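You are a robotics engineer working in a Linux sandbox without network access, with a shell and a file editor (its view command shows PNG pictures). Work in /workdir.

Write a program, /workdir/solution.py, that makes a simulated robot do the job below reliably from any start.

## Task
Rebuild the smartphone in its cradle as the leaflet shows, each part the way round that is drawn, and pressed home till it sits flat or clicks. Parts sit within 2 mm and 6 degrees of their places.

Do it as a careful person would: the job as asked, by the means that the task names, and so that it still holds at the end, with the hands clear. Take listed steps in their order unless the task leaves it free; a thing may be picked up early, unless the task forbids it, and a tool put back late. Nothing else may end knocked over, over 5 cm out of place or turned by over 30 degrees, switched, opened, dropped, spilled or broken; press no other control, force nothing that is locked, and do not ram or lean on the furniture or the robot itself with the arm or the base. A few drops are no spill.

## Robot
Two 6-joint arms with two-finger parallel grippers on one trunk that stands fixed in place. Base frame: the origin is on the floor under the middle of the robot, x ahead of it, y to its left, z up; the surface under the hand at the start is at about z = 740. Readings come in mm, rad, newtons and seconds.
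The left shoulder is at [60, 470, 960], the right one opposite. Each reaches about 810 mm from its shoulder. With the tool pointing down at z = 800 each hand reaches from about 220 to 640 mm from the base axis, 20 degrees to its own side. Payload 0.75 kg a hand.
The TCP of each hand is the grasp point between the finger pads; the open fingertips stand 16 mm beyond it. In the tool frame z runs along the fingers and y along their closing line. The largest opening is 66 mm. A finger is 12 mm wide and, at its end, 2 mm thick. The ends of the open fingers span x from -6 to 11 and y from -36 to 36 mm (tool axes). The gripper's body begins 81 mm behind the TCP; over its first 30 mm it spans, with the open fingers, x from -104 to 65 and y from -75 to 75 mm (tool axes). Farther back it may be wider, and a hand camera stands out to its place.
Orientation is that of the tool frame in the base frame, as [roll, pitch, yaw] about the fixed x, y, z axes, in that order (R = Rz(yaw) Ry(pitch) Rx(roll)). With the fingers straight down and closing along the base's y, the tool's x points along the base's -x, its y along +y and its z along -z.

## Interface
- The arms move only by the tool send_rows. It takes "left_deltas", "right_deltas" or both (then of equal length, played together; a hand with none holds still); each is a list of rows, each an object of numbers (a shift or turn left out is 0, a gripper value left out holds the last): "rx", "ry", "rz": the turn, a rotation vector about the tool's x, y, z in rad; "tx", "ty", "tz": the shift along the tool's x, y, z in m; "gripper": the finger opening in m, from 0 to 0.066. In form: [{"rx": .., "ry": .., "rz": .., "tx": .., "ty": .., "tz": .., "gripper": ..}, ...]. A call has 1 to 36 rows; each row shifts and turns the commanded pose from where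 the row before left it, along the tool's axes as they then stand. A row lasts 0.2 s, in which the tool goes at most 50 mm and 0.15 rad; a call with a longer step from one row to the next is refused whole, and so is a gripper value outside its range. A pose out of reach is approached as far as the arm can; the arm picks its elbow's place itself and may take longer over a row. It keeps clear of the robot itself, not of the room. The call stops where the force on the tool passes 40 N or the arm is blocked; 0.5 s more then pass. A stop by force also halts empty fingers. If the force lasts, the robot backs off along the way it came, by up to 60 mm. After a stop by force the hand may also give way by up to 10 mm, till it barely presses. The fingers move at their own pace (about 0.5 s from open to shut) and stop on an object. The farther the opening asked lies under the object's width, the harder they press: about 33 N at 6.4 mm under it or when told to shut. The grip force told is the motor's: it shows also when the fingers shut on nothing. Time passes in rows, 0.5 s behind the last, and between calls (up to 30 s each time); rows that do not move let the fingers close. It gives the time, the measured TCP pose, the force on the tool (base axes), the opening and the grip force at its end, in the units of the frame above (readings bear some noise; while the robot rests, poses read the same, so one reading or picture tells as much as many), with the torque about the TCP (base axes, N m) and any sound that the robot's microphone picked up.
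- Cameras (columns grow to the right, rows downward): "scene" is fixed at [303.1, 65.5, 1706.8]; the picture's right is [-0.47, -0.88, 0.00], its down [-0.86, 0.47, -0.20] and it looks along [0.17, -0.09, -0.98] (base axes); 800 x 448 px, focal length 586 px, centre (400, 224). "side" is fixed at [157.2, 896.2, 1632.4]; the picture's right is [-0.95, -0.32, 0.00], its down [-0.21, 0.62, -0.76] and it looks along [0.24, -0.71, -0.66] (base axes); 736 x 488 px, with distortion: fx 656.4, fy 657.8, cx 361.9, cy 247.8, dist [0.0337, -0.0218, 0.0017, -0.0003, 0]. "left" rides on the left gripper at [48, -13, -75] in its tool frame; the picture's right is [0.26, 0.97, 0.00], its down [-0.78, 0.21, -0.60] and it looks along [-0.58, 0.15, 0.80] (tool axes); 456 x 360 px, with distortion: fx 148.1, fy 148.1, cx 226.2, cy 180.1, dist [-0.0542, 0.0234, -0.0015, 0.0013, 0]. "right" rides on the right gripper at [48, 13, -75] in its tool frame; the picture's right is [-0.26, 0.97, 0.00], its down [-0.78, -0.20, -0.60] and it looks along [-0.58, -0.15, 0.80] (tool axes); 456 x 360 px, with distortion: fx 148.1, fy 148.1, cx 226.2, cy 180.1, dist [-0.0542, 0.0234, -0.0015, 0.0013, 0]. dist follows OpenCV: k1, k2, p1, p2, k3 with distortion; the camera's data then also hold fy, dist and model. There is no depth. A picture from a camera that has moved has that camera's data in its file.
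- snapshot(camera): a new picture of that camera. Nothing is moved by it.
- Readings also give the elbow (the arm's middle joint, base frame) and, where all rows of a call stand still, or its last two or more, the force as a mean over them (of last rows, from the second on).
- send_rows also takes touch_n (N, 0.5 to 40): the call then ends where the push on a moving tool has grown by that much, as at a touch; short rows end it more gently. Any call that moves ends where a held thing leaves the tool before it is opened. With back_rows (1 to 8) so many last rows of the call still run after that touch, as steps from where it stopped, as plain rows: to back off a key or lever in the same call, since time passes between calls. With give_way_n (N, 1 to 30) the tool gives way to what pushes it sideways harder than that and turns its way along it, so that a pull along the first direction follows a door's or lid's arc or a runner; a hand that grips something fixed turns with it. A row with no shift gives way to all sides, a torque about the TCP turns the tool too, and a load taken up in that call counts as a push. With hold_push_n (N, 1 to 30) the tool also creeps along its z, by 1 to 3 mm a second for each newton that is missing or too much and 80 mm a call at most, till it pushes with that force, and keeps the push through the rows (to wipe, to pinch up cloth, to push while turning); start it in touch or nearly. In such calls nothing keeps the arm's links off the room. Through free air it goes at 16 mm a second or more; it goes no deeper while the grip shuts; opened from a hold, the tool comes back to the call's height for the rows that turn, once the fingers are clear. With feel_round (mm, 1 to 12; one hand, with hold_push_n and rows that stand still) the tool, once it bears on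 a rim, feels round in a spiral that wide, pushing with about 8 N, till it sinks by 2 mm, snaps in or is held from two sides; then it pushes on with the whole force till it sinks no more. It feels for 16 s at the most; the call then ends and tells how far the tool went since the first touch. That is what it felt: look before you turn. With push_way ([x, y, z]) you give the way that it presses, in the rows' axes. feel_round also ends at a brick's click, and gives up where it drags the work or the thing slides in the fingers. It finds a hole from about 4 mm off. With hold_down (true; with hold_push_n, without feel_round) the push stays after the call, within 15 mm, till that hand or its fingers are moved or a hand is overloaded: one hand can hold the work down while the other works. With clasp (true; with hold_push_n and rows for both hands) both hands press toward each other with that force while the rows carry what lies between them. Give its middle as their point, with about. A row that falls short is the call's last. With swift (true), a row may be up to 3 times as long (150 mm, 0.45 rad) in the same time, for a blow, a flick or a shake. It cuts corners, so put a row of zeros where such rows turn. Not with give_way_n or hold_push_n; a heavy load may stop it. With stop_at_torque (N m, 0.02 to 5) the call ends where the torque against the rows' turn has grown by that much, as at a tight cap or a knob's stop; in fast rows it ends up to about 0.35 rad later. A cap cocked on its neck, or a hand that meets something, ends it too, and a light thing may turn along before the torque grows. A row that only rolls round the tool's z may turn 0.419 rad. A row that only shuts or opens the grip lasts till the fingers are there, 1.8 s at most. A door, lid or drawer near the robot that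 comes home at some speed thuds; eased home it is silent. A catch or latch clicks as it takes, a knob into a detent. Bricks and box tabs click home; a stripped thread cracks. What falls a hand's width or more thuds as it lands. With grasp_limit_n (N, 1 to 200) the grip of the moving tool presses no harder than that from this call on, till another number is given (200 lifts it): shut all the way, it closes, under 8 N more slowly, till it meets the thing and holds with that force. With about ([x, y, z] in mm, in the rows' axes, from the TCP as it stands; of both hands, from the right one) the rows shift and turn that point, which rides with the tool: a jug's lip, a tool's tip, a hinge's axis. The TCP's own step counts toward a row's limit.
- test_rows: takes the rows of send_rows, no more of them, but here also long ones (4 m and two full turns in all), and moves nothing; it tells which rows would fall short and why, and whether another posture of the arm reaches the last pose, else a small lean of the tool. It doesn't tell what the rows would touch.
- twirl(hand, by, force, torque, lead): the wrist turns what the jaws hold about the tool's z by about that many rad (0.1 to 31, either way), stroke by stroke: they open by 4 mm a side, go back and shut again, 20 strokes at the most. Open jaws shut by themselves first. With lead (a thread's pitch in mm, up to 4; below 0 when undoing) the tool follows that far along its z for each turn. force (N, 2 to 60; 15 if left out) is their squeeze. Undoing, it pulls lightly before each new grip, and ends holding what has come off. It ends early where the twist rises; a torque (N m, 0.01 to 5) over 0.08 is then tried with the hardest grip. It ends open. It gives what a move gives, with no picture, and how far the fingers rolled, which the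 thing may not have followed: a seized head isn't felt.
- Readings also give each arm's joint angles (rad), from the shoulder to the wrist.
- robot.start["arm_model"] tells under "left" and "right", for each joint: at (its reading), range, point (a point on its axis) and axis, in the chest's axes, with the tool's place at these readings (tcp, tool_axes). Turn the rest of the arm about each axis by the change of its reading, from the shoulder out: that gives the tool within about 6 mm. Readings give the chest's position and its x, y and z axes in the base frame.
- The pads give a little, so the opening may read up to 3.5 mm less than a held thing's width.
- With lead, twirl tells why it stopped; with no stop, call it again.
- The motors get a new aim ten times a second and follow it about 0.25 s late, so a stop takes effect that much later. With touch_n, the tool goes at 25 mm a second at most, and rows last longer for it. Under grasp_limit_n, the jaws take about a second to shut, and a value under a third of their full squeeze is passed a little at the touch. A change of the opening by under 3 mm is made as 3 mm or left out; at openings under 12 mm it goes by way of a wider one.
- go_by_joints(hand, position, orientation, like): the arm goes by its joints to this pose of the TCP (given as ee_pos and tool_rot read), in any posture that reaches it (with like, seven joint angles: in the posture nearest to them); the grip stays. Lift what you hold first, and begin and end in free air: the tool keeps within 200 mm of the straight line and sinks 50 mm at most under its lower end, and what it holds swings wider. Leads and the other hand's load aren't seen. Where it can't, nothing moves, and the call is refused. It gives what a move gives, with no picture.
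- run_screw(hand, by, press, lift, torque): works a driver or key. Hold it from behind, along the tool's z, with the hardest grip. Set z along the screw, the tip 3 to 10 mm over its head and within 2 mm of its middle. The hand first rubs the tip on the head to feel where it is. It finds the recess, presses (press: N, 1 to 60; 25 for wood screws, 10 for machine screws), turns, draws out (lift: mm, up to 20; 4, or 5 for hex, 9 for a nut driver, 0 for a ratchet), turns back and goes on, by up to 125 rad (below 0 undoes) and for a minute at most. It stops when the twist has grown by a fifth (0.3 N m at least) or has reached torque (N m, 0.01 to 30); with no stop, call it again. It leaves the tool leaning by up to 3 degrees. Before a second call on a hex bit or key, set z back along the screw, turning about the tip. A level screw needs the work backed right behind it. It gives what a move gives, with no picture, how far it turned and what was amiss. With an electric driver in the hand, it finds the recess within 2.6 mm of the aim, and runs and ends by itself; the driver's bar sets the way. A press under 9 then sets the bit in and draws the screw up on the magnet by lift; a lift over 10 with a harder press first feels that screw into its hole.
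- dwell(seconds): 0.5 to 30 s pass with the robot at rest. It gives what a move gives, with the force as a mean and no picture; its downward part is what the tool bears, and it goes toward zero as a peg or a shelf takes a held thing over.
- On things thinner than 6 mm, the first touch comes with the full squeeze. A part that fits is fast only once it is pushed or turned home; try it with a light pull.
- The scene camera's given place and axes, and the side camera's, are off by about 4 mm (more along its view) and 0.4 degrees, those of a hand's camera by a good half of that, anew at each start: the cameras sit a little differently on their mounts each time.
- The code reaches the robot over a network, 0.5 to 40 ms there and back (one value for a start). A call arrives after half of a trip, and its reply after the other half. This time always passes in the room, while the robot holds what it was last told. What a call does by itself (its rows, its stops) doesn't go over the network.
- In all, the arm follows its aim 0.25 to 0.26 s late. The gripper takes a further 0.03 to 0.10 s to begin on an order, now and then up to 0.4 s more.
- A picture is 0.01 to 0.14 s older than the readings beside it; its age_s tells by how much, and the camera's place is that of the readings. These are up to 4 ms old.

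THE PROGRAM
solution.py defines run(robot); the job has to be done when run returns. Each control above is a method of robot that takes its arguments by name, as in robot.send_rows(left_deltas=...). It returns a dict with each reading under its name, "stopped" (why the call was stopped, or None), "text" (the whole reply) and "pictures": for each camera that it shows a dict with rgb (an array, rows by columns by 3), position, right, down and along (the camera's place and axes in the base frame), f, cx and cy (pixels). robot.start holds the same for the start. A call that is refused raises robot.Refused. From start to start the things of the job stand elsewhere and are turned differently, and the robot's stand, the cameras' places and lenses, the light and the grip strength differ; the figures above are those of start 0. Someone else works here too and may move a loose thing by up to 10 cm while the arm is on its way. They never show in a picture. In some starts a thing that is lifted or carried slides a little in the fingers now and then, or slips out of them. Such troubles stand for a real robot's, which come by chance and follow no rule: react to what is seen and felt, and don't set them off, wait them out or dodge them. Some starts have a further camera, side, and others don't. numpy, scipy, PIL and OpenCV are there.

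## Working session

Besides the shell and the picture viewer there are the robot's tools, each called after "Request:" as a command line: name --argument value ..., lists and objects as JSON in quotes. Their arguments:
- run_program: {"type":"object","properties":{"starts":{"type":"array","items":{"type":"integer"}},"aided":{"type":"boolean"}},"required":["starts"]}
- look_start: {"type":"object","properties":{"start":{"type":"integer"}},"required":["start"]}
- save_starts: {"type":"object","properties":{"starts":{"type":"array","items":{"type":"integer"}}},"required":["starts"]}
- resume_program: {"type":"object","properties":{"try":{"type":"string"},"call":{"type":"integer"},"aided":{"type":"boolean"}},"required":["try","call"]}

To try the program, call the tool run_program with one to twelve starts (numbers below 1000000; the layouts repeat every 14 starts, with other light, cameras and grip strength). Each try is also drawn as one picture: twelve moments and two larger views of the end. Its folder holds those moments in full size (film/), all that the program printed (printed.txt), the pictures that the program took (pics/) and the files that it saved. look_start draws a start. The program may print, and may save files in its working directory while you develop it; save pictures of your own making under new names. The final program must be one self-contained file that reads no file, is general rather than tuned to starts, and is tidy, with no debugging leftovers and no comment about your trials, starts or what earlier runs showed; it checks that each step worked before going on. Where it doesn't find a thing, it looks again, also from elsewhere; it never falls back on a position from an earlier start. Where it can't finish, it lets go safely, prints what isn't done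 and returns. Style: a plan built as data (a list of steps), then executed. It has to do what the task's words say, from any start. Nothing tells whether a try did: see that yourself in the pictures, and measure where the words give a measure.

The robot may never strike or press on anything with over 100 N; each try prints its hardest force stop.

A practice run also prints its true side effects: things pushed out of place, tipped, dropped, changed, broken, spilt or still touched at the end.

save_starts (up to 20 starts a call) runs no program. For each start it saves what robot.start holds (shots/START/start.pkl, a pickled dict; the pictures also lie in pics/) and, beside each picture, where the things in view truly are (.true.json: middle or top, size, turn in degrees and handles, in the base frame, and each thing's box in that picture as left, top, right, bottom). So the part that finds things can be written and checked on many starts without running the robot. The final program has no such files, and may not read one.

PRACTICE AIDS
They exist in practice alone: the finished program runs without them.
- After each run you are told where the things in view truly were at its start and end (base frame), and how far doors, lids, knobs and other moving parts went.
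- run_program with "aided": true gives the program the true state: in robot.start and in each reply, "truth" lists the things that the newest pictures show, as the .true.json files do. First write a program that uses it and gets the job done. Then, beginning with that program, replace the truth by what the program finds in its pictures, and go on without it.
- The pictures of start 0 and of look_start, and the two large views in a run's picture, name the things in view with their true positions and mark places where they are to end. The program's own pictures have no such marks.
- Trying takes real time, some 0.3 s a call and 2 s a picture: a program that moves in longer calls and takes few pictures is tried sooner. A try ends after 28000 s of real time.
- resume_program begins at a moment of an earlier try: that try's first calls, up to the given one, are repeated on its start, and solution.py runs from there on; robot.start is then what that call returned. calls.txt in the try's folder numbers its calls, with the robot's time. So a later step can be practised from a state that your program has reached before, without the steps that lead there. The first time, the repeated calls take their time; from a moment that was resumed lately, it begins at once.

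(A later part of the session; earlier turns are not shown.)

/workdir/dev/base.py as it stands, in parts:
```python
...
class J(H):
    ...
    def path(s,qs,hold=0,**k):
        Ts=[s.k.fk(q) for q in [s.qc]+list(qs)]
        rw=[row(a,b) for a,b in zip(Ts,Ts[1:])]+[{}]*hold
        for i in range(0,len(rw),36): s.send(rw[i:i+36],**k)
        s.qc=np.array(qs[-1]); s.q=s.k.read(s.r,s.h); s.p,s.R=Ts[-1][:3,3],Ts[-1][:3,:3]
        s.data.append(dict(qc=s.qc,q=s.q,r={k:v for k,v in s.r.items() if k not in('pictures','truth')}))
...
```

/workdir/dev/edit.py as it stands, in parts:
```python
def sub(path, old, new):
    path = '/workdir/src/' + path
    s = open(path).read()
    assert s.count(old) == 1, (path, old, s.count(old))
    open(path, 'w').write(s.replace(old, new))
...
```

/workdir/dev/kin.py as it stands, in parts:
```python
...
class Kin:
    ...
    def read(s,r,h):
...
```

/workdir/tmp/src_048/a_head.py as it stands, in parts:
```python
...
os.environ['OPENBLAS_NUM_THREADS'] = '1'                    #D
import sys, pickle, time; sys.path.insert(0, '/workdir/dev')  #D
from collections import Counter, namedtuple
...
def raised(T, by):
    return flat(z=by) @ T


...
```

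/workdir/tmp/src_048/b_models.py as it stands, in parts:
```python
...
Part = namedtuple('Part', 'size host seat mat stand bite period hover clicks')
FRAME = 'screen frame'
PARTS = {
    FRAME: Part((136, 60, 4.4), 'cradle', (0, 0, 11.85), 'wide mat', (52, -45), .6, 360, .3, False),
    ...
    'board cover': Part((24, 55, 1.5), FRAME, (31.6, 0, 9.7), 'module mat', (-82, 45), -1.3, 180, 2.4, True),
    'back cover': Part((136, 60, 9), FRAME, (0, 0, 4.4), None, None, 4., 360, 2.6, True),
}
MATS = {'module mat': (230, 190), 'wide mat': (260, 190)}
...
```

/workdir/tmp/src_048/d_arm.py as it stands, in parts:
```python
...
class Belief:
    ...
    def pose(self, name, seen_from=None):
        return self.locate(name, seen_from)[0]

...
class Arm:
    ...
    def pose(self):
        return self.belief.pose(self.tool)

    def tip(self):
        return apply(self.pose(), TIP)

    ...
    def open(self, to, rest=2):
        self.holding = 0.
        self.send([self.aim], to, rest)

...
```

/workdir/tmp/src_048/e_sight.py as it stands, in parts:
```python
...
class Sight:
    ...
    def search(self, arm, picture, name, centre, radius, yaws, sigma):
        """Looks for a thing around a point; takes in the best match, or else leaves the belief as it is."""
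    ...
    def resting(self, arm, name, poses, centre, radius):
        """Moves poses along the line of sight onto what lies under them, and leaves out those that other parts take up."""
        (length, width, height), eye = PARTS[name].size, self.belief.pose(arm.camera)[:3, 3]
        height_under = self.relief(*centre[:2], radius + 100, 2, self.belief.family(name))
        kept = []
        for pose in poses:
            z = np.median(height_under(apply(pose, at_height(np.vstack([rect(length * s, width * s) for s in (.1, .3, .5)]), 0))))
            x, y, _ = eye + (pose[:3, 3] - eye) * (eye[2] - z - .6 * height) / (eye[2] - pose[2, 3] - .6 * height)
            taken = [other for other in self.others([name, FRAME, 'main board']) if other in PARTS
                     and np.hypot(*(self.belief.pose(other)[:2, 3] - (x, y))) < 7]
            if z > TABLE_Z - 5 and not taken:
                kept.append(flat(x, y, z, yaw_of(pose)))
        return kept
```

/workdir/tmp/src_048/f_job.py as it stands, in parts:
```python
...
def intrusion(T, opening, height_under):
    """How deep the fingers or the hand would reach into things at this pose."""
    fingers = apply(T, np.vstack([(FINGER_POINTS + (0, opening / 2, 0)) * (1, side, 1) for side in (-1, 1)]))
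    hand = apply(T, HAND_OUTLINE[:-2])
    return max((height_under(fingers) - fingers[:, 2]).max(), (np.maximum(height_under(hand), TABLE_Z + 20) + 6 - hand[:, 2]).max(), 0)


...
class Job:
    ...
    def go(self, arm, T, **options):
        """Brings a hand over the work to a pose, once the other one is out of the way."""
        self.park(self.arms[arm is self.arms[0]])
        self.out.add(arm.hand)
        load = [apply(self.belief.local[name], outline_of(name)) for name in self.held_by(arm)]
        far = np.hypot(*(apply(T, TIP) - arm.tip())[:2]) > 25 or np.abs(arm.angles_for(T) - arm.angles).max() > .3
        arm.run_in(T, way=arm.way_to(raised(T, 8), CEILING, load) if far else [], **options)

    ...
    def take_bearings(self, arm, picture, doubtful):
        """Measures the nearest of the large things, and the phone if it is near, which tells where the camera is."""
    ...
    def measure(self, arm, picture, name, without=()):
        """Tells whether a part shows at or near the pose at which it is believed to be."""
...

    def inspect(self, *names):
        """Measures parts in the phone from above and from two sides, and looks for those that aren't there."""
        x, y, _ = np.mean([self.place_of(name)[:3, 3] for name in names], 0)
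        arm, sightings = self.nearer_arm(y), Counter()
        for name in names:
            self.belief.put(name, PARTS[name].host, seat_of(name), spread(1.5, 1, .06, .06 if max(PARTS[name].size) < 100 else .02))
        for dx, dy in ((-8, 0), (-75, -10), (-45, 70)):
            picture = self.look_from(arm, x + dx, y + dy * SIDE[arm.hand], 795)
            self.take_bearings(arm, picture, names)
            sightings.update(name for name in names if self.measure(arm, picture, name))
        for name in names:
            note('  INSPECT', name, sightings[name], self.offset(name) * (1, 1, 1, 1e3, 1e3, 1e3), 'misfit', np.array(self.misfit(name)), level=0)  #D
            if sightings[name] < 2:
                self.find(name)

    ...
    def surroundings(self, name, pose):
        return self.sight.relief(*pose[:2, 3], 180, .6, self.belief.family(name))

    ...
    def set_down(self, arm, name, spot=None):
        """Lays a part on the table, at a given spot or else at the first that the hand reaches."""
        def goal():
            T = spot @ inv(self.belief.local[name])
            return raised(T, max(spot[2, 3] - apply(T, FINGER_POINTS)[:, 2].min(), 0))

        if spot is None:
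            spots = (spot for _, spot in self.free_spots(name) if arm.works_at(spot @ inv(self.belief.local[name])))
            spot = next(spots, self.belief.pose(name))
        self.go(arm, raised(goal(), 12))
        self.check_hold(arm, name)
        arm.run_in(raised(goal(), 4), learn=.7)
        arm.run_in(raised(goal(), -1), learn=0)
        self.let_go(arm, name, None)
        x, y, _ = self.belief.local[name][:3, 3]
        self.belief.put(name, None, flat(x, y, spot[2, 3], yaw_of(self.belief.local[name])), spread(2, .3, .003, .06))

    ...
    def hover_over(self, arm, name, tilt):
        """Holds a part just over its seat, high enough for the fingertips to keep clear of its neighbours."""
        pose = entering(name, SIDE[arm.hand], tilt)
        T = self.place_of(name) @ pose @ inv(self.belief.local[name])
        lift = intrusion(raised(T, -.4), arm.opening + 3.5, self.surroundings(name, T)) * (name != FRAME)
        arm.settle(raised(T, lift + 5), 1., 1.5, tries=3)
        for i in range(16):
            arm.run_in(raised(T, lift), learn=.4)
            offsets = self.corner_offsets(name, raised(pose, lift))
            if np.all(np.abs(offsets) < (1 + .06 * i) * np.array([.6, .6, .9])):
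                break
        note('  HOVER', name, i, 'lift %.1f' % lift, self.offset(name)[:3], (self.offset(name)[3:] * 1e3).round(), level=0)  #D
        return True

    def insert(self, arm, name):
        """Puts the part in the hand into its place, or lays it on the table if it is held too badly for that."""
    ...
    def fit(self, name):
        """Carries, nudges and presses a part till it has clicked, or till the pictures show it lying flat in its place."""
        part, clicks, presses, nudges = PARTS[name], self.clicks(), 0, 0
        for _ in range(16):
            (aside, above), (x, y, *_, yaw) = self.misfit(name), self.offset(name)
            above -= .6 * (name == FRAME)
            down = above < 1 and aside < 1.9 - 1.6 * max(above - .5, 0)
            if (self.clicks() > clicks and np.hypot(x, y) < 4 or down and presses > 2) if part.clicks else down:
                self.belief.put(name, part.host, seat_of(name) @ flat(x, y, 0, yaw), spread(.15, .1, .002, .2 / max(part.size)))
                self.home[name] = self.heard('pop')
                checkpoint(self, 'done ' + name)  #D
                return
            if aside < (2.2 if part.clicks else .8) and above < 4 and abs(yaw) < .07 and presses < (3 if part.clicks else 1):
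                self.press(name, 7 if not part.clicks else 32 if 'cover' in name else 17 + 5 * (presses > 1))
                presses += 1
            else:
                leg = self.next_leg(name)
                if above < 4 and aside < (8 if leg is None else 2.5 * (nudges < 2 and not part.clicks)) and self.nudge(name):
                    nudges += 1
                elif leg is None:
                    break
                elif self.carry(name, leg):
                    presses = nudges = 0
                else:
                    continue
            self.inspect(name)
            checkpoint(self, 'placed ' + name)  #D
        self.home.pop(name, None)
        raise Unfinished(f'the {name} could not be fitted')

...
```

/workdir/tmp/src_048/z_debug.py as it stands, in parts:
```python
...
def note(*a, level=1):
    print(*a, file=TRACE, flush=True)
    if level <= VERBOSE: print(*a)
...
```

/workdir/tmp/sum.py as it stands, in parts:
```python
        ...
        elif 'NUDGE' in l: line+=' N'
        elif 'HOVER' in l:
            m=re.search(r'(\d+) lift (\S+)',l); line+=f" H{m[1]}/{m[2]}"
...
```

View /workdir/tmp/v.png

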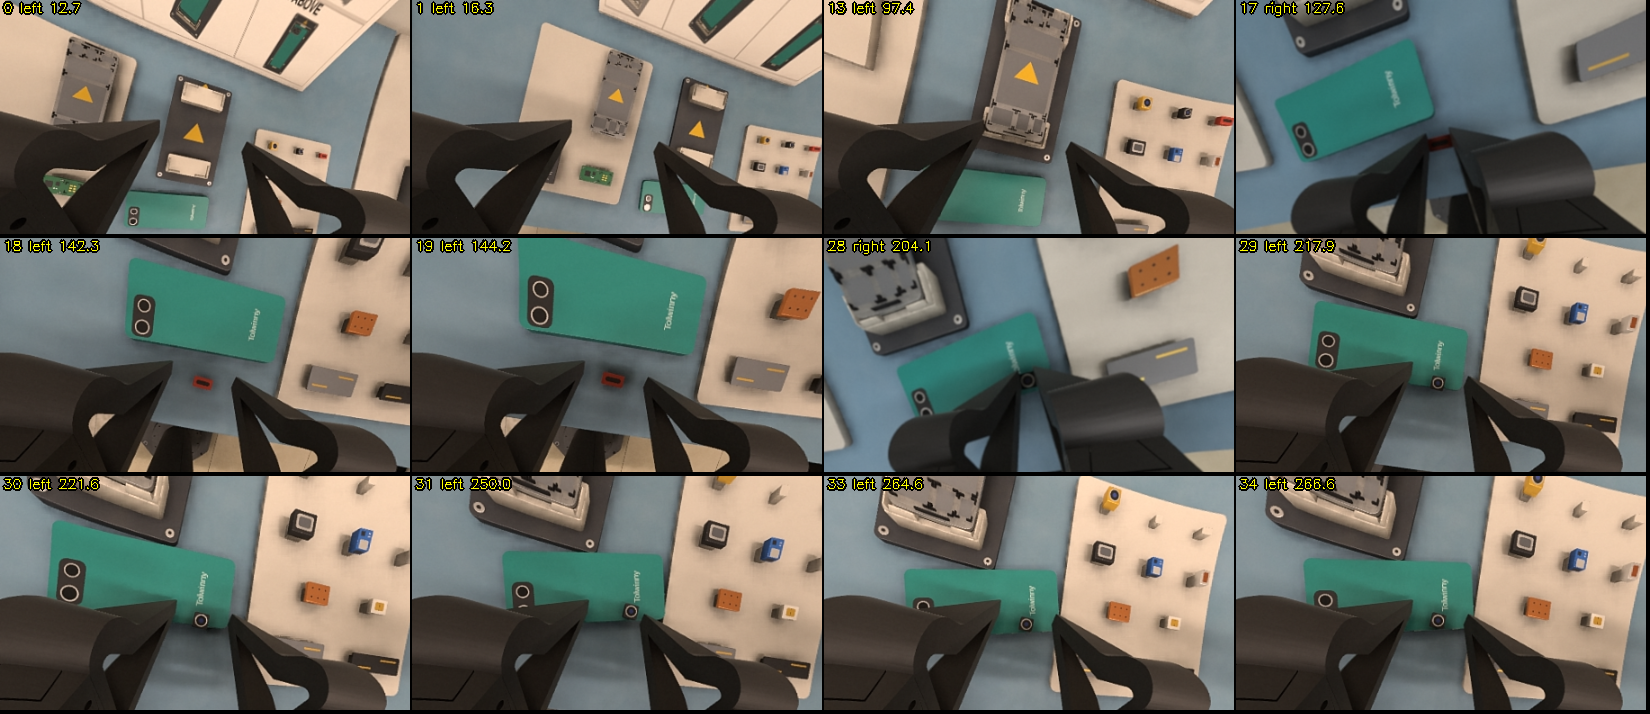

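```bash
cd /workdir; sed -n '/def free_spots/,/def let_go/p' src/f_job.py | head -32
```

```text
    def free_spots(self, name):
        """Poses on the table between the arms with room for the part and the fingers, the least awkward first."""
        length, width, _ = PARTS[name].size
        height_under = self.sight.relief(430, 0, 280, 2, self.belief.family(name))
        grid = np.array([(x, y, 0) for x, y in product(np.linspace(-.5, .5, 31), repeat=2)])
        room = grid * (length + (14 if length > 60 else 36), width + 30, 0)
        places = product(range(360, 441, 20), range(-160, 161, 20), np.radians(np.arange(-120, 121, 15)))
        for awkwardness, x, y, yaw in sorted((np.hypot(x - 400, y) / 200 + abs(yaw) / 2, x, y, yaw) for x, y, yaw in places):
            if height_under(apply(flat(x, y, 0, yaw), room)).max() < TABLE_Z + 1:
                yield awkwardness, flat(x, y, TABLE_Z, yaw)

    # ---------------------------------------------------------------- carrying

    def pick(self, arm, name, grip):
        """Takes a part; tells whether it is in the hand."""
        belief, height = self.belief, PARTS[name].size[2]
        planned = belief.pose(name)
        height_under, clear = self.surroundings(name, planned), height - min(PARTS[name].bite, 0)
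        opening = min(grip.across + room_for(planned @ grip.pose, grip.across, height_under, (12, 8, 6, 4)), 66)
        self.go(arm, raised(planned @ grip.pose, clear + 22), opening=min(grip.across + 30, 66))
        for above in (clear + 5, None):
            if not self.check(arm, name, either_way=above and PARTS[name].period == 360):
                self.setbacks[name, arm.hand, grip.across] += 1
                self.find(name)
                return False
            if np.abs(untwist(inv(planned) @ belief.pose(name)) / (8, 8, 8, .2, .2, .2)).max() > 1:
                return False
            if above:
                arm.settle(raised(belief.pose(name) @ grip.pose, above), 1.5, 1.5, tries=3)
        arm.open(opening, rest=0)
        T = belief.pose(name) @ grip.pose
        arm.settle(raised(T, clear + 3), 1., 1.5, tries=4)
```

```bash
cd /workdir; cat > tmp/ed.py <<'E'
import sys; sys.path.insert(0,'/workdir/dev')
from edit import *
F='f_job.py'
sub('b_models.py',"FRAME = 'screen frame'\n","FRAME, BOARD, BACK = 'screen frame', 'main board', 'back cover'\n")
sub(F,'''    def inspect(self, *names):''','''    def back_cover_moved(self, arm, name):
        """Tells whether the back cover, lying near where a hand works on another part, is found in a new place."""
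        x, y, _ = before = self.belief.pose(BACK)[:3, 3]
        if name == BACK or self.belief.parent[BACK] is not None or np.linalg.norm(before - arm.tip()) > 200:
            return False
        picture = self.sight.picture(arm)
        self.take_bearings(arm, picture, [name])
        if not self.measure(arm, picture, BACK):
            self.search(arm, picture, BACK, x, y)
        note('BACKMOVED', before, self.belief.pose(BACK)[:3, 3], level=1) if np.linalg.norm(self.belief.pose(BACK)[:3, 3] - before) > 10 else 0  #D
        return np.linalg.norm(self.belief.pose(BACK)[:3, 3] - before) > 10

    def inspect(self, *names):''')
sub(F,'''        for above in (clear + 5, None):
''','''        if self.back_cover_moved(arm, name):
            return False
        for above in (clear + 5, None):
''')
sub(F,'''        self.go(arm, raised(goal(), 12))
''','''        self.go(arm, raised(goal(), 16))
        if self.back_cover_moved(arm, name):
            return self.set_down(arm, name)
''')
sub(F,"lift = intrusion(raised(T, -.4), arm.opening + 3.5, self.surroundings(name, T)) * (name != FRAME)","lift = intrusion(raised(T, -1.5), arm.opening + 7, self.surroundings(name, T)) * (name != FRAME)")
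sub(F,"2.5 * (nudges < 2","3.2 * (nudges < 2")
import re
for f in ('f_job.py','e_sight.py','b_models.py'):
    s=open('src/'+f).read()
    head,sep,tail=s.partition("'back cover'\n") if f=='b_models.py' else ('','',s)
    tail=tail.replace("'main board'","BOARD").replace("'back cover'","BACK")
    open('src/'+f,'w').write(head+sep+tail)
E
python3 tmp/ed.py; sed -i "s/        elif 'HOVER' in l:/        elif 'BACKMOVED' in l: line+=' BACKMOVED'\n        elif 'HOVER' in l:/" tmp/sum.py; grep -n "BOARD\|BACK" src/*.py | cut -c1-150 | head -40; python3 build.py debug v=-1
```

```text
src/b_models.py:11:FRAME, BOARD, BACK = 'screen frame', 'main board', 'back cover'
src/b_models.py:20:    BOARD: Part((24, 53, 2), FRAME, (31.6, 0, 4.4), 'wide mat', (-85, -45), .4, 360, None, False),
src/b_models.py:21:    'card reader': Part((14, 17, 2.9), BOARD, (0, -14.2, 2), 'module mat', (-25, -35), .3, 180, 3., True),
src/b_models.py:22:    'chip shield': Part((18, 24, 2.9), BOARD, (0, 11.5, 2), 'module mat', (-25, 35), .3, 180, 3., True),
src/b_models.py:26:    BACK: Part((136, 60, 9), FRAME, (0, 0, 4.4), None, None, 4., 360, 2.6, True),
src/b_models.py:161:    (BOARD, ['green', (rect(8.8, 8.8, 1, 14.9), 'chip'), (rect(5.8, 4.8, 3, 4.9), 'chip'),
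src/b_models.py:168:    (BACK, ['teal', (rect(16.8, 32.3, 53.9, 11.5, radius=4), 'island'), (disc(12.2, 54, 19.6), 'ring'),
src/e_sight.py:165:            taken = [other for other in self.others([name, FRAME, BOARD]) if other in PARTS
src/f_job.py:110:        self.belief.put(BACK, None, flat(500, 230, TABLE_Z), spread(50, 5, .1, 1))
src/f_job.py:111:        self.find(BACK)
src/f_job.py:154:        for host in (FRAME, BOARD):
src/f_job.py:181:        x, y, _ = before = self.belief.pose(BACK)[:3, 3]
src/f_job.py:182:        if name == BACK or self.belief.parent[BACK] is not None or np.linalg.norm(before - arm.tip()) > 200:
src/f_job.py:186:        if not self.measure(arm, picture, BACK):
src/f_job.py:187:            self.search(arm, picture, BACK, x, y)
src/f_job.py:188:        note('BACKMOVED', before, self.belief.pose(BACK)[:3, 3], level=1) if np.linalg.norm(self.belief.pose(BACK)[:3, 3] - before) >
src/f_job.py:189:        return np.linalg.norm(self.belief.pose(BACK)[:3, 3] - before) > 10
src/f_job.py:592:    (Job.fit, BOARD),
src/f_job.py:594:    (Job.confirm, BOARD),
src/f_job.py:596:    (Job.confirm, BOARD),
src/f_job.py:600:    (Job.confirm, BOARD, 'card reader', 'chip shield'),
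src/f_job.py:604:    (Job.fit, BACK),
```

Request:
run_program --starts '[37,38,39,40,41,42,45,46]' --aided true

```text
start 37: the program ran to its end; ended at 1141 s after 717 calls; force stops 0; side effects: none; picture: runs/049_start37/film.png
truly, at the start (base frame, mm): screen frame middle [531.0, 227.0, 756.0], turned -88.0 degrees; earpiece middle [579.0, -154.0, 755.0], turned -87.0 degrees; loudspeaker middle [518.0, -33.0, 756.0], turned -87.0 degrees; vibration unit middle [524.0, -157.0, 756.0], turned -87.0 degrees; main board middle [394.0, 222.0, 755.0], turned -88.0 degrees; flat battery pack middle [391.0, 312.0, 756.0], turned -88.0 degrees; main camera middle [573.0, -30.0, 756.0], turned -87.0 degrees; wide camera middle [576.0, -92.0, 756.0], turned -87.0 degrees; charging socket block middle [521.0, -95.0, 756.0], turned -87.0 degrees; chip shield middle [464.0, -63.0, 754.0], turned -87.0 degrees; card reader middle [468.0, -133.0, 754.0], turned -87.0 degrees; board cover middle [407.0, -56.0, 754.0], turned -87.0 degrees; speaker cover middle [412.0, -146.0, 754.0], turned -87.0 degrees; back cover middle [514.0, 391.0, 749.0], turned -15.0 degrees; wide parts mat middle [477.0, 270.0, 746.0], turned -88.0 degrees; module mat middle [491.0, -96.0, 746.0], turned -87.0 degrees
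truly, at the end (base frame, mm): screen frame middle [540.0, 95.0, 761.0], turned -90.0 degrees; earpiece middle [596.0, 77.0, 764.0], turned -90.0 degrees; loudspeaker middle [488.0, 110.0, 765.0], turned -90.0 degrees; vibration unit middle [489.0, 73.0, 765.0], turned -90.0 degrees; main board middle [572.0, 95.0, 764.0], turned -90.0 degrees; flat battery pack middle [529.0, 95.0, 765.0], turned -90.0 degrees; main camera middle [594.0, 114.0, 766.0], turned -90.0 degrees; wide camera middle [595.0, 98.0, 765.0], turned -90.0 degrees; charging socket block middle [488.0, 89.0, 765.0], turned -90.0 degrees; chip shield middle [572.0, 106.0, 766.0], turned -92.0 degrees; card reader middle [572.0, 81.0, 766.0], turned -91.0 degrees; board cover middle [572.0, 95.0, 768.0], turned -90.0 degrees; speaker cover middle [488.0, 95.0, 768.0], turned -90.0 degrees; back cover middle [540.0, 95.0, 766.0], turned -90.0 degrees; wide plug middle [354.0, -408.0, 744.0], turned -90.0 degrees; wide parts mat middle [477.0, 270.0, 746.0], turned -88.0 degrees
FINISHED
END calls 717 pictures 182 cpu 63

start 38: the program ran to its end; ended at 533 s after 478 calls; force stops 0; side effects: none; picture: runs/049_start38/film.png
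truly, at the start (base frame, mm): screen frame middle [549.0, 208.0, 756.0], turned -69.0 degrees; earpiece middle [535.0, -189.0, 755.0], turned -98.0 degrees; loudspeaker middle [499.0, -58.0, 756.0], turned -98.0 degrees; vibration unit middle [481.0, -181.0, 756.0], turned -98.0 degrees; main board middle [421.0, 159.0, 755.0], turned -69.0 degrees; flat battery pack middle [390.0, 244.0, 756.0], turned -69.0 degrees; main camera middle [553.0, -66.0, 756.0], turned -98.0 degrees; wide camera middle [544.0, -127.0, 756.0], turned -98.0 degrees; charging socket block middle [490.0, -120.0, 756.0], turned -98.0 degrees; chip shield middle [440.0, -77.0, 754.0], turned -98.0 degrees; card reader middle [430.0, -146.0, 754.0], turned -98.0 degrees; board cover middle [386.0, -59.0, 754.0], turned -98.0 degrees; speaker cover middle [373.0, -148.0, 754.0], turned -98.0 degrees; back cover middle [519.0, 349.0, 750.0], turned -104.0 degrees; module mat middle [460.0, -115.0, 746.0], turned -98.0 degrees; wide parts mat middle [485.0, 232.0, 746.0], turned -69.0 degrees
truly, at the end (base frame, mm): screen frame middle [540.0, 46.0, 761.0], turned -90.0 degrees; earpiece middle [595.0, 28.0, 764.0], turned -90.0 degrees; loudspeaker middle [499.0, -58.0, 756.0], turned -98.0 degrees; vibration unit middle [481.0, -181.0, 756.0], turned -98.0 degrees; main board middle [421.0, 159.0, 755.0], turned -69.0 degrees; flat battery pack middle [390.0, 244.0, 756.0], turned -69.0 degrees; main camera middle [553.0, -66.0, 756.0], turned -98.0 degrees; wide camera middle [335.0, 82.0, 743.0], turned -89.0 degrees; charging socket block middle [490.0, -120.0, 756.0], turned -98.0 degrees; chip shield middle [440.0, -77.0, 754.0], turned -98.0 degrees; card reader middle [430.0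, -146.0, 754.0], turned -98.0 degrees; board cover middle [386.0, -59.0, 754.0], turned -98.0 degrees; speaker cover middle [373.0, -148.0, 754.0], turned -98.0 degrees; back cover middle [519.0, 349.0, 750.0], turned -104.0 degrees; wide plug middle [355.0, -458.0, 744.0], turned -90.0 degrees; wide parts mat middle [485.0, 232.0, 746.0], turned -69.0 degrees
Traceback (most recent call last):
  File "solution.py", line 1643, in run
    try: experiment(job)
         ~~~~~~~~~~^^^^^
  File "solution.py", line 1632, in experiment
    action(job, *names)
    ~~~~~~^^^^^^^^^^^^^
  File "solution.py", line 1521, in fit
    raise Unfinished(f'the {name} could not be fitted')
<run_path>.Unfinished: the wide camera could not be fitted

END calls 478 pictures 60 cpu 25

start 39: the program ran to its end; ended at 1193 s after 744 calls; force stops 0; side effects: none; picture: runs/049_start39/film.png
truly, at the start (base frame, mm): screen frame middle [533.0, 211.0, 756.0], turned -79.0 degrees; earpiece middle [618.0, -237.0, 755.0], turned -80.0 degrees; loudspeaker middle [542.0, -124.0, 756.0], turned -80.0 degrees; vibration unit middle [564.0, -246.0, 756.0], turned -80.0 degrees; main board middle [398.0, 185.0, 755.0], turned -79.0 degrees; flat battery pack middle [381.0, 274.0, 756.0], turned -79.0 degrees; main camera middle [596.0, -115.0, 756.0], turned -80.0 degrees; wide camera middle [607.0, -176.0, 756.0], turned -80.0 degrees; charging socket block middle [553.0, -185.0, 756.0], turned -80.0 degrees; chip shield middle [493.0, -161.0, 754.0], turned -80.0 degrees; card reader middle [505.0, -230.0, 754.0], turned -80.0 degrees; board cover middle [435.0, -161.0, 754.0], turned -80.0 degrees; speaker cover middle [451.0, -250.0, 754.0], turned -80.0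 degrees; back cover middle [471.0, 386.0, 748.0], turned 10.0 degrees; wide plug middle [354.0, -458.0, 744.0], turned -90.0 degrees; module mat middle [523.0, -191.0, 746.0], turned -80.0 degrees
truly, at the end (base frame, mm): screen frame middle [540.0, 45.0, 761.0], turned -90.0 degrees; earpiece middle [596.0, 27.0, 764.0], turned -90.0 degrees; loudspeaker middle [489.0, 61.0, 765.0], turned -90.0 degrees; vibration unit middle [488.0, 24.0, 765.0], turned -90.0 degrees; main board middle [572.0, 45.0, 764.0], turned -90.0 degrees; flat battery pack middle [529.0, 45.0, 765.0], turned -90.0 degrees; main camera middle [594.0, 64.0, 766.0], turned -91.0 degrees; wide camera middle [595.0, 48.0, 765.0], turned -91.0 degrees; charging socket block middle [489.0, 39.0, 765.0], turned -90.0 degrees; chip shield middle [572.0, 56.0, 766.0], turned -92.0 degrees; card reader middle [572.0, 31.0, 766.0], turned -91.0 degrees; board cover middle [572.0, 45.0, 768.0], turned -90.0 degrees; speaker cover middle [489.0, 45.0, 768.0], turned -91.0 degrees; back cover middle [540.0, 45.0, 766.0], turned -90.0 degrees; wide plug middle [354.0, -458.0, 744.0], turned -90.0 degrees; wide parts mat middle [473.0, 245.0, 746.0], turned -79.0 degrees
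FINISHED
END calls 744 pictures 179 cpu 60

start 40: the program ran to its end; ended at 1122 s after 706 calls; force stops 0; side effects: none; picture: runs/049_start40/film.png
truly, at the start (base frame, mm): screen frame middle [522.0, 227.0, 756.0], turned -100.0 degrees; earpiece middle [538.0, -220.0, 755.0], turned -104.0 degrees; loudspeaker middle [515.0, -86.0, 756.0], turned -104.0 degrees; vibration unit middle [484.0, -207.0, 756.0], turned -104.0 degrees; main board middle [387.0, 252.0, 755.0], turned -100.0 degrees; flat battery pack middle [403.0, 340.0, 756.0], turned -100.0 degrees; main camera middle [568.0, -100.0, 756.0], turned -104.0 degrees; wide camera middle [553.0, -160.0, 756.0], turned -104.0 degrees; charging socket block middle [499.0, -146.0, 756.0], turned -104.0 degrees; chip shield middle [455.0, -99.0, 754.0], turned -104.0 degrees; card reader middle [438.0, -167.0, 754.0], turned -104.0 degrees; board cover middle [402.0, -75.0, 754.0], turned -104.0 degrees; speaker cover middle [380.0, -162.0, 754.0], turned -104.0 degrees; back cover middle [548.0, 382.0, 749.0], turned -79.0 degrees; wide parts mat middle [479.0, 281.0, 746.0], turned -100.0 degrees; module mat middle [470.0, -139.0, 746.0], turned -104.0 degrees
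truly, at the end (base frame, mm): screen frame middle [540.0, 45.0, 761.0], turned -90.0 degrees; earpiece middle [596.0, 27.0, 764.0], turned -90.0 degrees; loudspeaker middle [489.0, 60.0, 765.0], turned -90.0 degrees; main board middle [572.0, 44.0, 764.0], turned -90.0 degrees; flat battery pack middle [529.0, 45.0, 765.0], turned -90.0 degrees; main camera middle [594.0, 64.0, 766.0], turned -91.0 degrees; wide camera middle [595.0, 48.0, 765.0], turned -91.0 degrees; charging socket block middle [489.0, 39.0, 765.0], turned -89.0 degrees; chip shield middle [572.0, 56.0, 766.0], turned -92.0 degrees; board cover middle [572.0, 45.0, 768.0], turned -90.0 degrees; speaker cover middle [489.0, 45.0, 768.0], turned -90.0 degrees; back cover middle [540.0, 45.0, 766.0], turned -90.0 degrees; wide plug middle [354.0, -458.0, 744.0], turned -90.0 degrees; wide parts mat middle [479.0, 281.0, 746.0], turned -100.0 degrees; charging lead middle [266.0, -511.0, 742.0]; narrow plug middle [355.0, -562.0, 744.0], turned -90.0 degrees
FINISHED
END calls 706 pictures 177 cpu 61

start 41: the program ran to its end; ended at 1234 s after 771 calls; force stops 0; side effects: none; picture: runs/049_start41/film.png
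truly, at the start (base frame, mm): screen frame middle [551.0, 245.0, 756.0], turned -99.0 degrees; earpiece middle [560.0, -238.0, 755.0], turned -93.0 degrees; loudspeaker middle [510.0, -111.0, 756.0], turned -93.0 degrees; vibration unit middle [505.0, -235.0, 756.0], turned -93.0 degrees; main board middle [415.0, 266.0, 755.0], turned -99.0 degrees; flat battery pack middle [429.0, 355.0, 756.0], turned -99.0 degrees; main camera middle [565.0, -114.0, 756.0], turned -93.0 degrees; wide camera middle [562.0, -176.0, 756.0], turned -93.0 degrees; charging socket block middle [507.0, -173.0, 756.0], turned -93.0 degrees; chip shield middle [454.0, -136.0, 754.0], turned -93.0 degrees; card reader middle [451.0, -206.0, 754.0], turned -93.0 degrees; board cover middle [398.0, -123.0, 754.0], turned -93.0 degrees; speaker cover middle [393.0, -213.0, 754.0], turned -93.0 degrees; back cover middle [602.0, 405.0, 748.0], turned 37.0 degrees; module mat middle [477.0, -172.0, 746.0], turned -93.0 degrees; wide parts mat middle [506.0, 297.0, 746.0], turned -99.0 degrees
truly, at the end (base frame, mm): screen frame middle [540.0, 45.0, 761.0], turned -90.0 degrees; earpiece middle [596.0, 27.0, 764.0], turned -90.0 degrees; loudspeaker middle [489.0, 60.0, 765.0], turned -90.0 degrees; vibration unit middle [488.0, 24.0, 765.0], turned -90.0 degrees; main board middle [572.0, 45.0, 764.0], turned -90.0 degrees; flat battery pack middle [529.0, 45.0, 765.0], turned -90.0 degrees; main camera middle [594.0, 65.0, 766.0], turned -89.0 degrees; wide camera middle [595.0, 48.0, 765.0], turned -91.0 degrees; charging socket block middle [488.0, 39.0, 765.0], turned -88.0 degrees; chip shield middle [572.0, 56.0, 766.0], turned -91.0 degrees; card reader middle [572.0, 31.0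, 766.0], turned -89.0 degrees; board cover middle [572.0, 45.0, 768.0], turned -90.0 degrees; speaker cover middle [488.0, 45.0, 768.0], turned -90.0 degrees; back cover middle [540.0, 45.0, 766.0], turned -90.0 degrees; wide plug middle [355.0, -458.0, 744.0], turned -90.0 degrees; wide parts mat middle [506.0, 297.0, 746.0], turned -99.0 degrees
FINISHED
END calls 771 pictures 187 cpu 64

start 42: the program ran to its end; ended at 1244 s after 794 calls; force stops 0; side effects: none; picture: runs/049_start42/film.png
truly, at the start (base frame, mm): screen frame middle [553.0, 212.0, 756.0], turned -92.0 degrees; earpiece middle [559.0, -226.0, 755.0], turned -86.0 degrees; loudspeaker middle [496.0, -106.0, 756.0], turned -86.0 degrees; vibration unit middle [504.0, -230.0, 756.0], turned -86.0 degrees; main board middle [416.0, 217.0, 755.0], turned -92.0 degrees; flat battery pack middle [420.0, 307.0, 756.0], turned -92.0 degrees; main camera middle [551.0, -103.0, 756.0], turned -86.0 degrees; wide camera middle [555.0, -164.0, 756.0], turned -86.0 degrees; charging socket block middle [500.0, -168.0, 756.0], turned -86.0 degrees; chip shield middle [443.0, -137.0, 754.0], turned -86.0 degrees; card reader middle [447.0, -207.0, 754.0], turned -86.0 degrees; board cover middle [385.0, -131.0, 754.0], turned -86.0 degrees; speaker cover middle [391.0, -220.0, 754.0], turned -86.0 degrees; back cover middle [400.0, 62.0, 744.0], turned 5.0 degrees; wide parts mat middle [503.0, 259.0, 746.0], turned -92.0 degrees; module mat middle [470.0, -170.0, 746.0], turned -86.0 degrees
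truly, at the end (base frame, mm): screen frame middle [540.0, 45.0, 761.0], turned -90.0 degrees; earpiece middle [596.0, 27.0, 764.0], turned -90.0 degrees; loudspeaker middle [488.0, 61.0, 765.0], turned -90.0 degrees; vibration unit middle [488.0, 24.0, 765.0], turned -90.0 degrees; main board middle [572.0, 45.0, 764.0], turned -90.0 degrees; flat battery pack middle [529.0, 45.0, 765.0], turned -90.0 degrees; main camera middle [594.0, 65.0, 766.0], turned -89.0 degrees; wide camera middle [595.0, 48.0, 765.0], turned -88.0 degrees; charging socket block middle [488.0, 39.0, 765.0], turned -88.0 degrees; chip shield middle [572.0, 56.0, 766.0], turned -92.0 degrees; board cover middle [572.0, 45.0, 768.0], turned -90.0 degrees; speaker cover middle [488.0, 45.0, 768.0], turned -90.0 degrees; back cover middle [540.0, 45.0, 766.0], turned -90.0 degrees; wide plug middle [354.0, -458.0, 744.0], turned -90.0 degrees; wide parts mat middle [503.0, 259.0, 746.0], turned -92.0 degrees; charging lead middle [266.0, -511.0, 742.0]
FINISHED
END calls 794 pictures 205 cpu 73

start 45: the program ran to its end; ended at 1652 s after 1019 calls; force stops 0; side effects: none; picture: runs/049_start45/film.png
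truly, at the start (base frame, mm): screen frame middle [570.0, 210.0, 756.0], turned -80.0 degrees; earpiece middle [604.0, -277.0, 755.0], turned -97.0 degrees; loudspeaker middle [564.0, -147.0, 756.0], turned -97.0 degrees; vibration unit middle [549.0, -270.0, 756.0], turned -97.0 degrees; main board middle [435.0, 186.0, 755.0], turned -80.0 degrees; flat battery pack middle [419.0, 274.0, 756.0], turned -80.0 degrees; main camera middle [619.0, -154.0, 756.0], turned -97.0 degrees; wide camera middle [611.0, -216.0, 756.0], turned -97.0 degrees; charging socket block middle [557.0, -209.0, 756.0], turned -97.0 degrees; chip shield middle [506.0, -167.0, 754.0], turned -97.0 degrees; card reader middle [498.0, -237.0, 754.0], turned -97.0 degrees; board cover middle [451.0, -151.0, 754.0], turned -97.0 degrees; speaker cover middle [440.0, -240.0, 754.0], turned -97.0 degrees; back cover middle [595.0, 354.0, 748.0], turned 80.0 degrees; wide parts mat middle [510.0, 245.0, 746.0], turned -80.0 degrees; module mat middle [527.0, -205.0, 746.0], turned -97.0 degrees
truly, at the end (base frame, mm): screen frame middle [540.0, 45.0, 761.0], turned -90.0 degrees; earpiece middle [596.0, 27.0, 764.0], turned -90.0 degrees; loudspeaker middle [488.0, 61.0, 765.0], turned -90.0 degrees; vibration unit middle [488.0, 24.0, 765.0], turned -90.0 degrees; main board middle [572.0, 45.0, 764.0], turned -90.0 degrees; flat battery pack middle [529.0, 45.0, 765.0], turned -90.0 degrees; main camera middle [594.0, 65.0, 766.0], turned -89.0 degrees; wide camera middle [595.0, 48.0, 765.0], turned -91.0 degrees; charging socket block middle [489.0, 39.0, 765.0], turned -90.0 degrees; chip shield middle [572.0, 57.0, 766.0], turned -92.0 degrees; card reader middle [572.0, 31.0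, 766.0], turned -89.0 degrees; board cover middle [572.0, 45.0, 768.0], turned -90.0 degrees; speaker cover middle [489.0, 45.0, 768.0], turned -90.0 degrees; back cover middle [540.0, 45.0, 766.0], turned -90.0 degrees; wide plug middle [354.0, -458.0, 744.0], turned -90.0 degrees; wide parts mat middle [510.0, 245.0, 746.0], turned -80.0 degrees
FINISHED
END calls 1019 pictures 218 cpu 85

start 46: the program ran to its end; ended at 1107 s after 719 calls; force stops 0; side effects: none; picture: runs/049_start46/film.png
truly, at the start (base frame, mm): screen frame middle [570.0, 149.0, 756.0], turned -84.0 degrees; earpiece middle [553.0, -305.0, 755.0], turned -104.0 degrees; loudspeaker middle [530.0, -172.0, 756.0], turned -104.0 degrees; vibration unit middle [500.0, -292.0, 756.0], turned -104.0 degrees; main board middle [434.0, 136.0, 755.0], turned -84.0 degrees; flat battery pack middle [425.0, 225.0, 756.0], turned -84.0 degrees; main camera middle [583.0, -185.0, 756.0], turned -104.0 degrees; wide camera middle [568.0, -245.0, 756.0], turned -104.0 degrees; charging socket block middle [515.0, -232.0, 756.0], turned -104.0 degrees; chip shield middle [470.0, -184.0, 754.0], turned -104.0 degrees; card reader middle [453.0, -252.0, 754.0], turned -104.0 degrees; board cover middle [417.0, -161.0, 754.0], turned -104.0 degrees; speaker cover middle [395.0, -248.0, 754.0], turned -104.0 degrees; back cover middle [534.0, 320.0, 748.0], turned 64.0 degrees; module mat middle [486.0, -224.0, 746.0], turned -104.0 degrees; wide plug middle [354.0, -508.0, 744.0], turned -90.0 degrees
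truly, at the end (base frame, mm): screen frame middle [540.0, -5.0, 761.0], turned -90.0 degrees; earpiece middle [596.0, -22.0, 764.0], turned -90.0 degrees; loudspeaker middle [488.0, 11.0, 765.0], turned -90.0 degrees; vibration unit middle [488.0, -26.0, 765.0], turned -90.0 degrees; main board middle [572.0, -5.0, 764.0], turned -90.0 degrees; flat battery pack middle [528.0, -5.0, 765.0], turned -90.0 degrees; main camera middle [594.0, 15.0, 766.0], turned -90.0 degrees; wide camera middle [595.0, -2.0, 765.0], turned -90.0 degrees; charging socket block middle [488.0, -11.0, 765.0], turned -92.0 degrees; chip shield middle [572.0, 7.0, 766.0], turned -92.0 degrees; card reader middle [572.0, -19.0, 766.0], turned -89.0 degrees; board cover middle [572.0, -5.0, 768.0], turned -94.0 degrees; speaker cover middle [488.0, -5.0, 768.0], turned -91.0 degrees; back cover middle [540.0, -5.0, 766.0], turned -90.0 degrees; wide plug middle [354.0, -508.0, 744.0], turned -90.0 degrees; module mat middle [486.0, -224.0, 746.0], turned -104.0 degrees
FINISHED
END calls 719 pictures 177 cpu 65
```

```bash
cd /workdir; cp -r src tmp/src_049; python3 tmp/sum.py $(ls runs | grep ^049) | cut -c1-230 | grep -v '^[a-z ]*: \([lr][-0-9/]*> \)\?[lr][-0-9/t]* \(D[-0-9.]*\|H[0-9/.]*\) ([0-9.,-]*)\( P[0-9]*+ ([0-9.,-]*)\)\? @[0-9]*$'
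```

```text
== 049_start37
charging : r0/28> l0/28t0 found l-90/28t0 H1/0.0 (0.1,1.3) P12+ (0.3,0.6) @368
 FINISHED END calls 717 pictures 182 cpu 63
== 049_start38
wide came: r0/28> l0/36t0 found l0/36t0 <out of reach, approached as far a> <out of reach, approached as far a> <out of reach, approached as far a> <out of reach, approached as far a> <out of reach, approached as far a> <out of re
== 049_start39
charging : r90/36t0 H2/0.0 (0.6,1.4) P17- (0.7,1.2) P12+ (0.3,0.4) @359
main boar: l0/28t0 D-1.8 D0.3 (0.5,0.3) @398
 FINISHED END calls 744 pictures 179 cpu 60
== 049_start40
vibration: r0/28t0 D-1.2 D0.3 (0.1,0.3) @263
 FINISHED END calls 706 pictures 177 cpu 61
== 049_start41
vibration: r0/28t0 D-0.7 (2.5,1.8)[y-7 t12] N (2.5,1.8)[y1 t14] N (0.3,0.1) @269
 FINISHED END calls 771 pictures 187 cpu 64
== 049_start42
screen fr: l0/28t0 <stopped  (): the held thing left t> DROP@33 found l0/28t0 <stopped  (): the held thing left t> DROP@50 found l0/28t0 <stopped  (): the held thing left t> DROP@71 found @74
main boar: l0/36t0 <stopped  (): the held thing left t> DROP@394 found l0/36t0 D-0.3 (0.4,0.1) @434
 FINISHED END calls 794 pictures 205 cpu 73
== 049_start45
charging : r90/36t0 H6/0.0 (0.6,1.5) P17- (0.8,1.3) P12+ (0.4,0.2) @377
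chip shie: r0/28> l0/28t0 H2/0.0 (2.4,1.3)[y-1 t2] l0/28t0 H7/0.1 (1.5,1.6)[y1 t2] P17- (1.0,1.4)[y2 t2] l-90/36t0 MISS-18 l0/36t0 l-90/36t0 H5/0.0 (1.0,1.2)[y13 t2] P12+ (0.6,0.1)[y14 t2] @666
  ? mai (11.7,2.6) l-90/28> MISS-4 l-90/28> MISS12 l-90/28> l0/28t0 D-1.2 D0.2 mai (0.4,0.1) @769
battery: l0/28t0 D-1.6 D-9.9 D-0.3 (0.6,0.6) @832
 FINISHED END calls 1019 pictures 218 cpu 85
== 049_start46
screen fr: l0/36t4 BACKMOVED l0/36t4 H3/0.0 (0.3,0.2) @44
main boar: l0/36t10 D-3.0 D0.9 (0.3,0.6) @359
chip shie: r0/36t12 SHIFT l0/36t6 H0/0.0 (0.5,1.1) P12+ (0.5,0.5) @473
battery: l0/36t0 BACKMOVED l0/36t0 D-0.1 (0.1,0.3) @515
back cove: l1/22t8 H7/0.0 (0.6,5.9)[y0 t6] r-4/36t0 H13/0.0 (0.6,0.5) P22+ (0.5,1.0) @718
 FINISHED END calls 719 pictures 177 cpu 65
```

```bash
cd /workdir; grep -n "FOUND\|^LEG\|^CK" runs/049_start38/trace.txt | tail -22 | cut -c1-140 | head -12; awk '/FOUND wide/{f=1} f{print; n++} n>7{exit}' runs/049_start38/trace.txt | cut -c1-420; python3 - <<'E'
import pickle
L=pickle.load(open('/workdir/runs/049_start38/log.pkl','rb'))
print(L[-1]['read']['text'][:900])
E
```

```text
165:LEG earpiece left cost 3.0 heading 0 lean 28 tilt [0. 0.]
181:CK 69 held earpiece t=118 truth [395.0, 19.0, 766.0] yaw -91.0 tilt 0 [764.0, 768.0]
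225:CK 92 placed earpiece t=151 truth [595.0, 28.0, 764.0] yaw -90.0 tilt 0 [762.0, 767.0]
226:CK 92 done earpiece t=151 truth [595.0, 28.0, 764.0] yaw -90.0 tilt 0 [762.0, 767.0]
227:LEG wide camera right cost 9.6 heading 0 lean 28 to [400.  20.   0.]
247:CK 107 held wide camera t=176 truth [546.0, -127.0, 783.0] yaw -98.0 tilt 0 [780.0, 786.0]
256:LEG wide camera left cost 3.5 heading 0 lean 36 tilt [0. 0.]
353:FOUND wide camera [340.94  82.83 741.34  -0.34  -0.43   2.35]
354:LEG wide camera left cost 4.5 heading 0 lean 36 tilt [0. 0.]
404:LEG wide camera left cost 6.0 heading 0 lean 36 tilt [0. 0.]
454:LEG wide camera left cost 7.5 heading 0 lean 36 tilt [0. 0.]
504:LEG wide camera left cost 9.0 heading 0 lean 36 tilt [0. 0.]
FOUND wide camera [340.94  82.83 741.34  -0.34  -0.43   2.35]
LEG wide camera left cost 4.5 heading 0 lean 36 tilt [0. 0.]
NEWS 215.7 ["left hand out of reach, approached as far as the arm can: row 4 (row 4: the arm would meet the robot's body; short by 17.0 mm and 0.017 rad)"]
   run t=215.7 miss [ -9.92  -4.94 -14.83] [ -5.99 -14.4   16.16] F [ 0.8 -0.3  1.7] sag [-1.  1. -1. -4.  2. -1.] q [-1.16  0.56  1.83  0.89  0.73  1.22]
  picture 32 t=215.7
   see l cradle          like 0.95 sup 0.72 shift [ 0.09 -0.55  0.13] [-2. -1. -2.] chi 0.9 blur 0.64
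   see l wide camera     like 0.95 sup 0.87 shift [-0.56 -0.4  -1.52] [-1. 11. -3.] chi 1.1 blur 0.70
   OFFSET wide camera [-259.01   33.18  -23.1    -9.02    2.53   37.79]
time_s: 514.6
left_ee_pos: [326.8, 83.6, 790.5]
left_tool_rot: [3.138, -0.503, 0.093]
left_wrist_force: [-2.4, 4.7, 7.7]
left_wrist_torque: [-0.09, 0.84, -0.09]
left_grip_width: 41.7
left_grasp_force: 0.1
left_joint angles: [1.162, 0.59, 0.0, 1.759, -0.726, 0.763, -1.36]
left_elbow: [146.0, 271.0, 1176.0]
left hand out of reach, approached as far as the arm can: row 2 (row 2: the arm would meet the robot's body; short by 23.0 mm and 0.035 rad)
right_ee_pos: [353.4, -345.7, 921.6]
right_tool_rot: [-3.07, -0.307, -0.07]
right_wrist_force: [0.3, 0.3, -0.1]
right_wrist_torque: [0.0, -0.02, -0.02]
right_grip_width: 65.8
right_grasp_force: 0.1
right_joint angles: [0.457, -0.19, 0.0, 2.3, -0.136, 0.733, -2.539]
right_elbow: [62.0, -469.2, 1265.9]
left joints allow a turn about the tool's z of: [1.571, -4.363]
chest position: [-0.0, -0.1, 960.0]
chest axes: [[1.0, 0.0, 0.0], [0.0, 1.0, 0.0], [0.
```

```bash
cd /workdir; awk '/CK .* held chip shield/{c++} c==2{print; n++} n>32{exit}' runs/049_start45/trace.txt | cut -c1-175 | sed 's/ sag \[.*//' | grep -v 'see l cradle\|see l screen' | tail -19; grep -h -B1 '   room' runs/049_*/trace.txt | grep -A1 'HOVER chi' | grep -v '^--' | paste - - | cut -c1-110
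```

```text
   run t=857.5 miss [0.21 0.32 0.21] [2.2  0.96 1.47] F [-9.5 10.1  2.5]
  picture 114 t=857.5
   see l main board      like 0.86 sup 0.65 shift [-0.09 -0.03 -0.01] [ 0. -0. -0.] chi 0.8 blur 1.12
   see l chip shield     like 0.84 sup 0.74 shift [ 0.18  0.18 -0.12] [ 98. -30. -14.] chi 1.5 blur 1.11
   OFFSET chip shield [  0.07  -0.05  10.78  95.57 -31.67 -15.16]
   run t=859.6 miss [ 1.05 -1.59 -1.11] [ 1.89 -1.83 -5.12] F [-7.6  7.3  2.9]
   run t=861.3 miss [ 0.38 -0.39  0.69] [ 2.21 -3.86  1.07] F [-9.4  9.4  1.7]
   run t=863.0 miss [-1.29  1.36  0.68] [-0.47 -0.15  1.73] F [-8.8  9.4  1.9]
   run t=864.8 miss [ 0.69 -0.23  0.5 ] [-0.65 -1.1  -2.66] F [-10.2  10.4   2.2]
   run t=866.5 miss [ 0.02 -0.2  -0.03] [ 1.96  2.06 -1.38] F [-9.3 10.1  2.1]
  HOVER chip shield 2 lift 0.0 [-0.01  0.19  3.02] [-2. -2.  1.]
   room 10
   run t=870.9 miss [1.91 2.24 0.05] [-2.92 -0.56  4.17] F [-6.8  8.5  2. ]
  picture 115 t=870.9
   see l main board      like 0.96 sup 0.84 shift [ 1.9  -3.02  0.54] [-6.  3. 29.] chi 6.3 blur 1.14
   see l chip shield     like 0.95 sup 0.79 shift [-1.21  2.49  1.23] [-21.   7. -24.] chi 2.2 blur 1.16
   run t=873.7 miss [-2.22 -2.13 -0.55] [ 0.63  4.61 -5.11] F [-5.9  8.2  2.2]
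  picture 116 t=873.7
   see l main board      like 0.95 sup 0.85 shift [0.06 0.01 0.49] [-7. -9.  2.] chi 2.4 blur 1.14
  HOVER chip shield 0 lift 0.0 [ 0.22 -0.46  3.36] [-2.  0.  2.]	   room 5
  HOVER chip shield 2 lift 0.0 [-0.34  0.27  3.21] [2. 4. 3.]	   room 10
  HOVER chip shield 1 lift 0.4 [0.31 0.54 2.84] [-1.  1.  3.]	   room 10
  HOVER chip shield 3 lift 0.0 [0.17 0.17 2.67] [ 1. -1. -0.]	   room 10
  HOVER chip shield 0 lift 0.0 [-0.18  0.54  2.83] [-0. -4.  1.]	   room 10
  HOVER chip shield 2 lift 0.0 [-0.01  0.19  3.02] [-2. -2.  1.]	   room 10
  HOVER chip shield 7 lift 0.1 [-0.21  0.57  2.56] [-0. -1.  3.]	   room 10
  HOVER chip shield 5 lift 0.0 [-0.01  0.01  2.44] [-1.  1. -0.]	   room 10
  HOVER chip shield 0 lift 0.0 [-0.31  0.51  3.93] [-72.  -3.   2.]	   room 10
```

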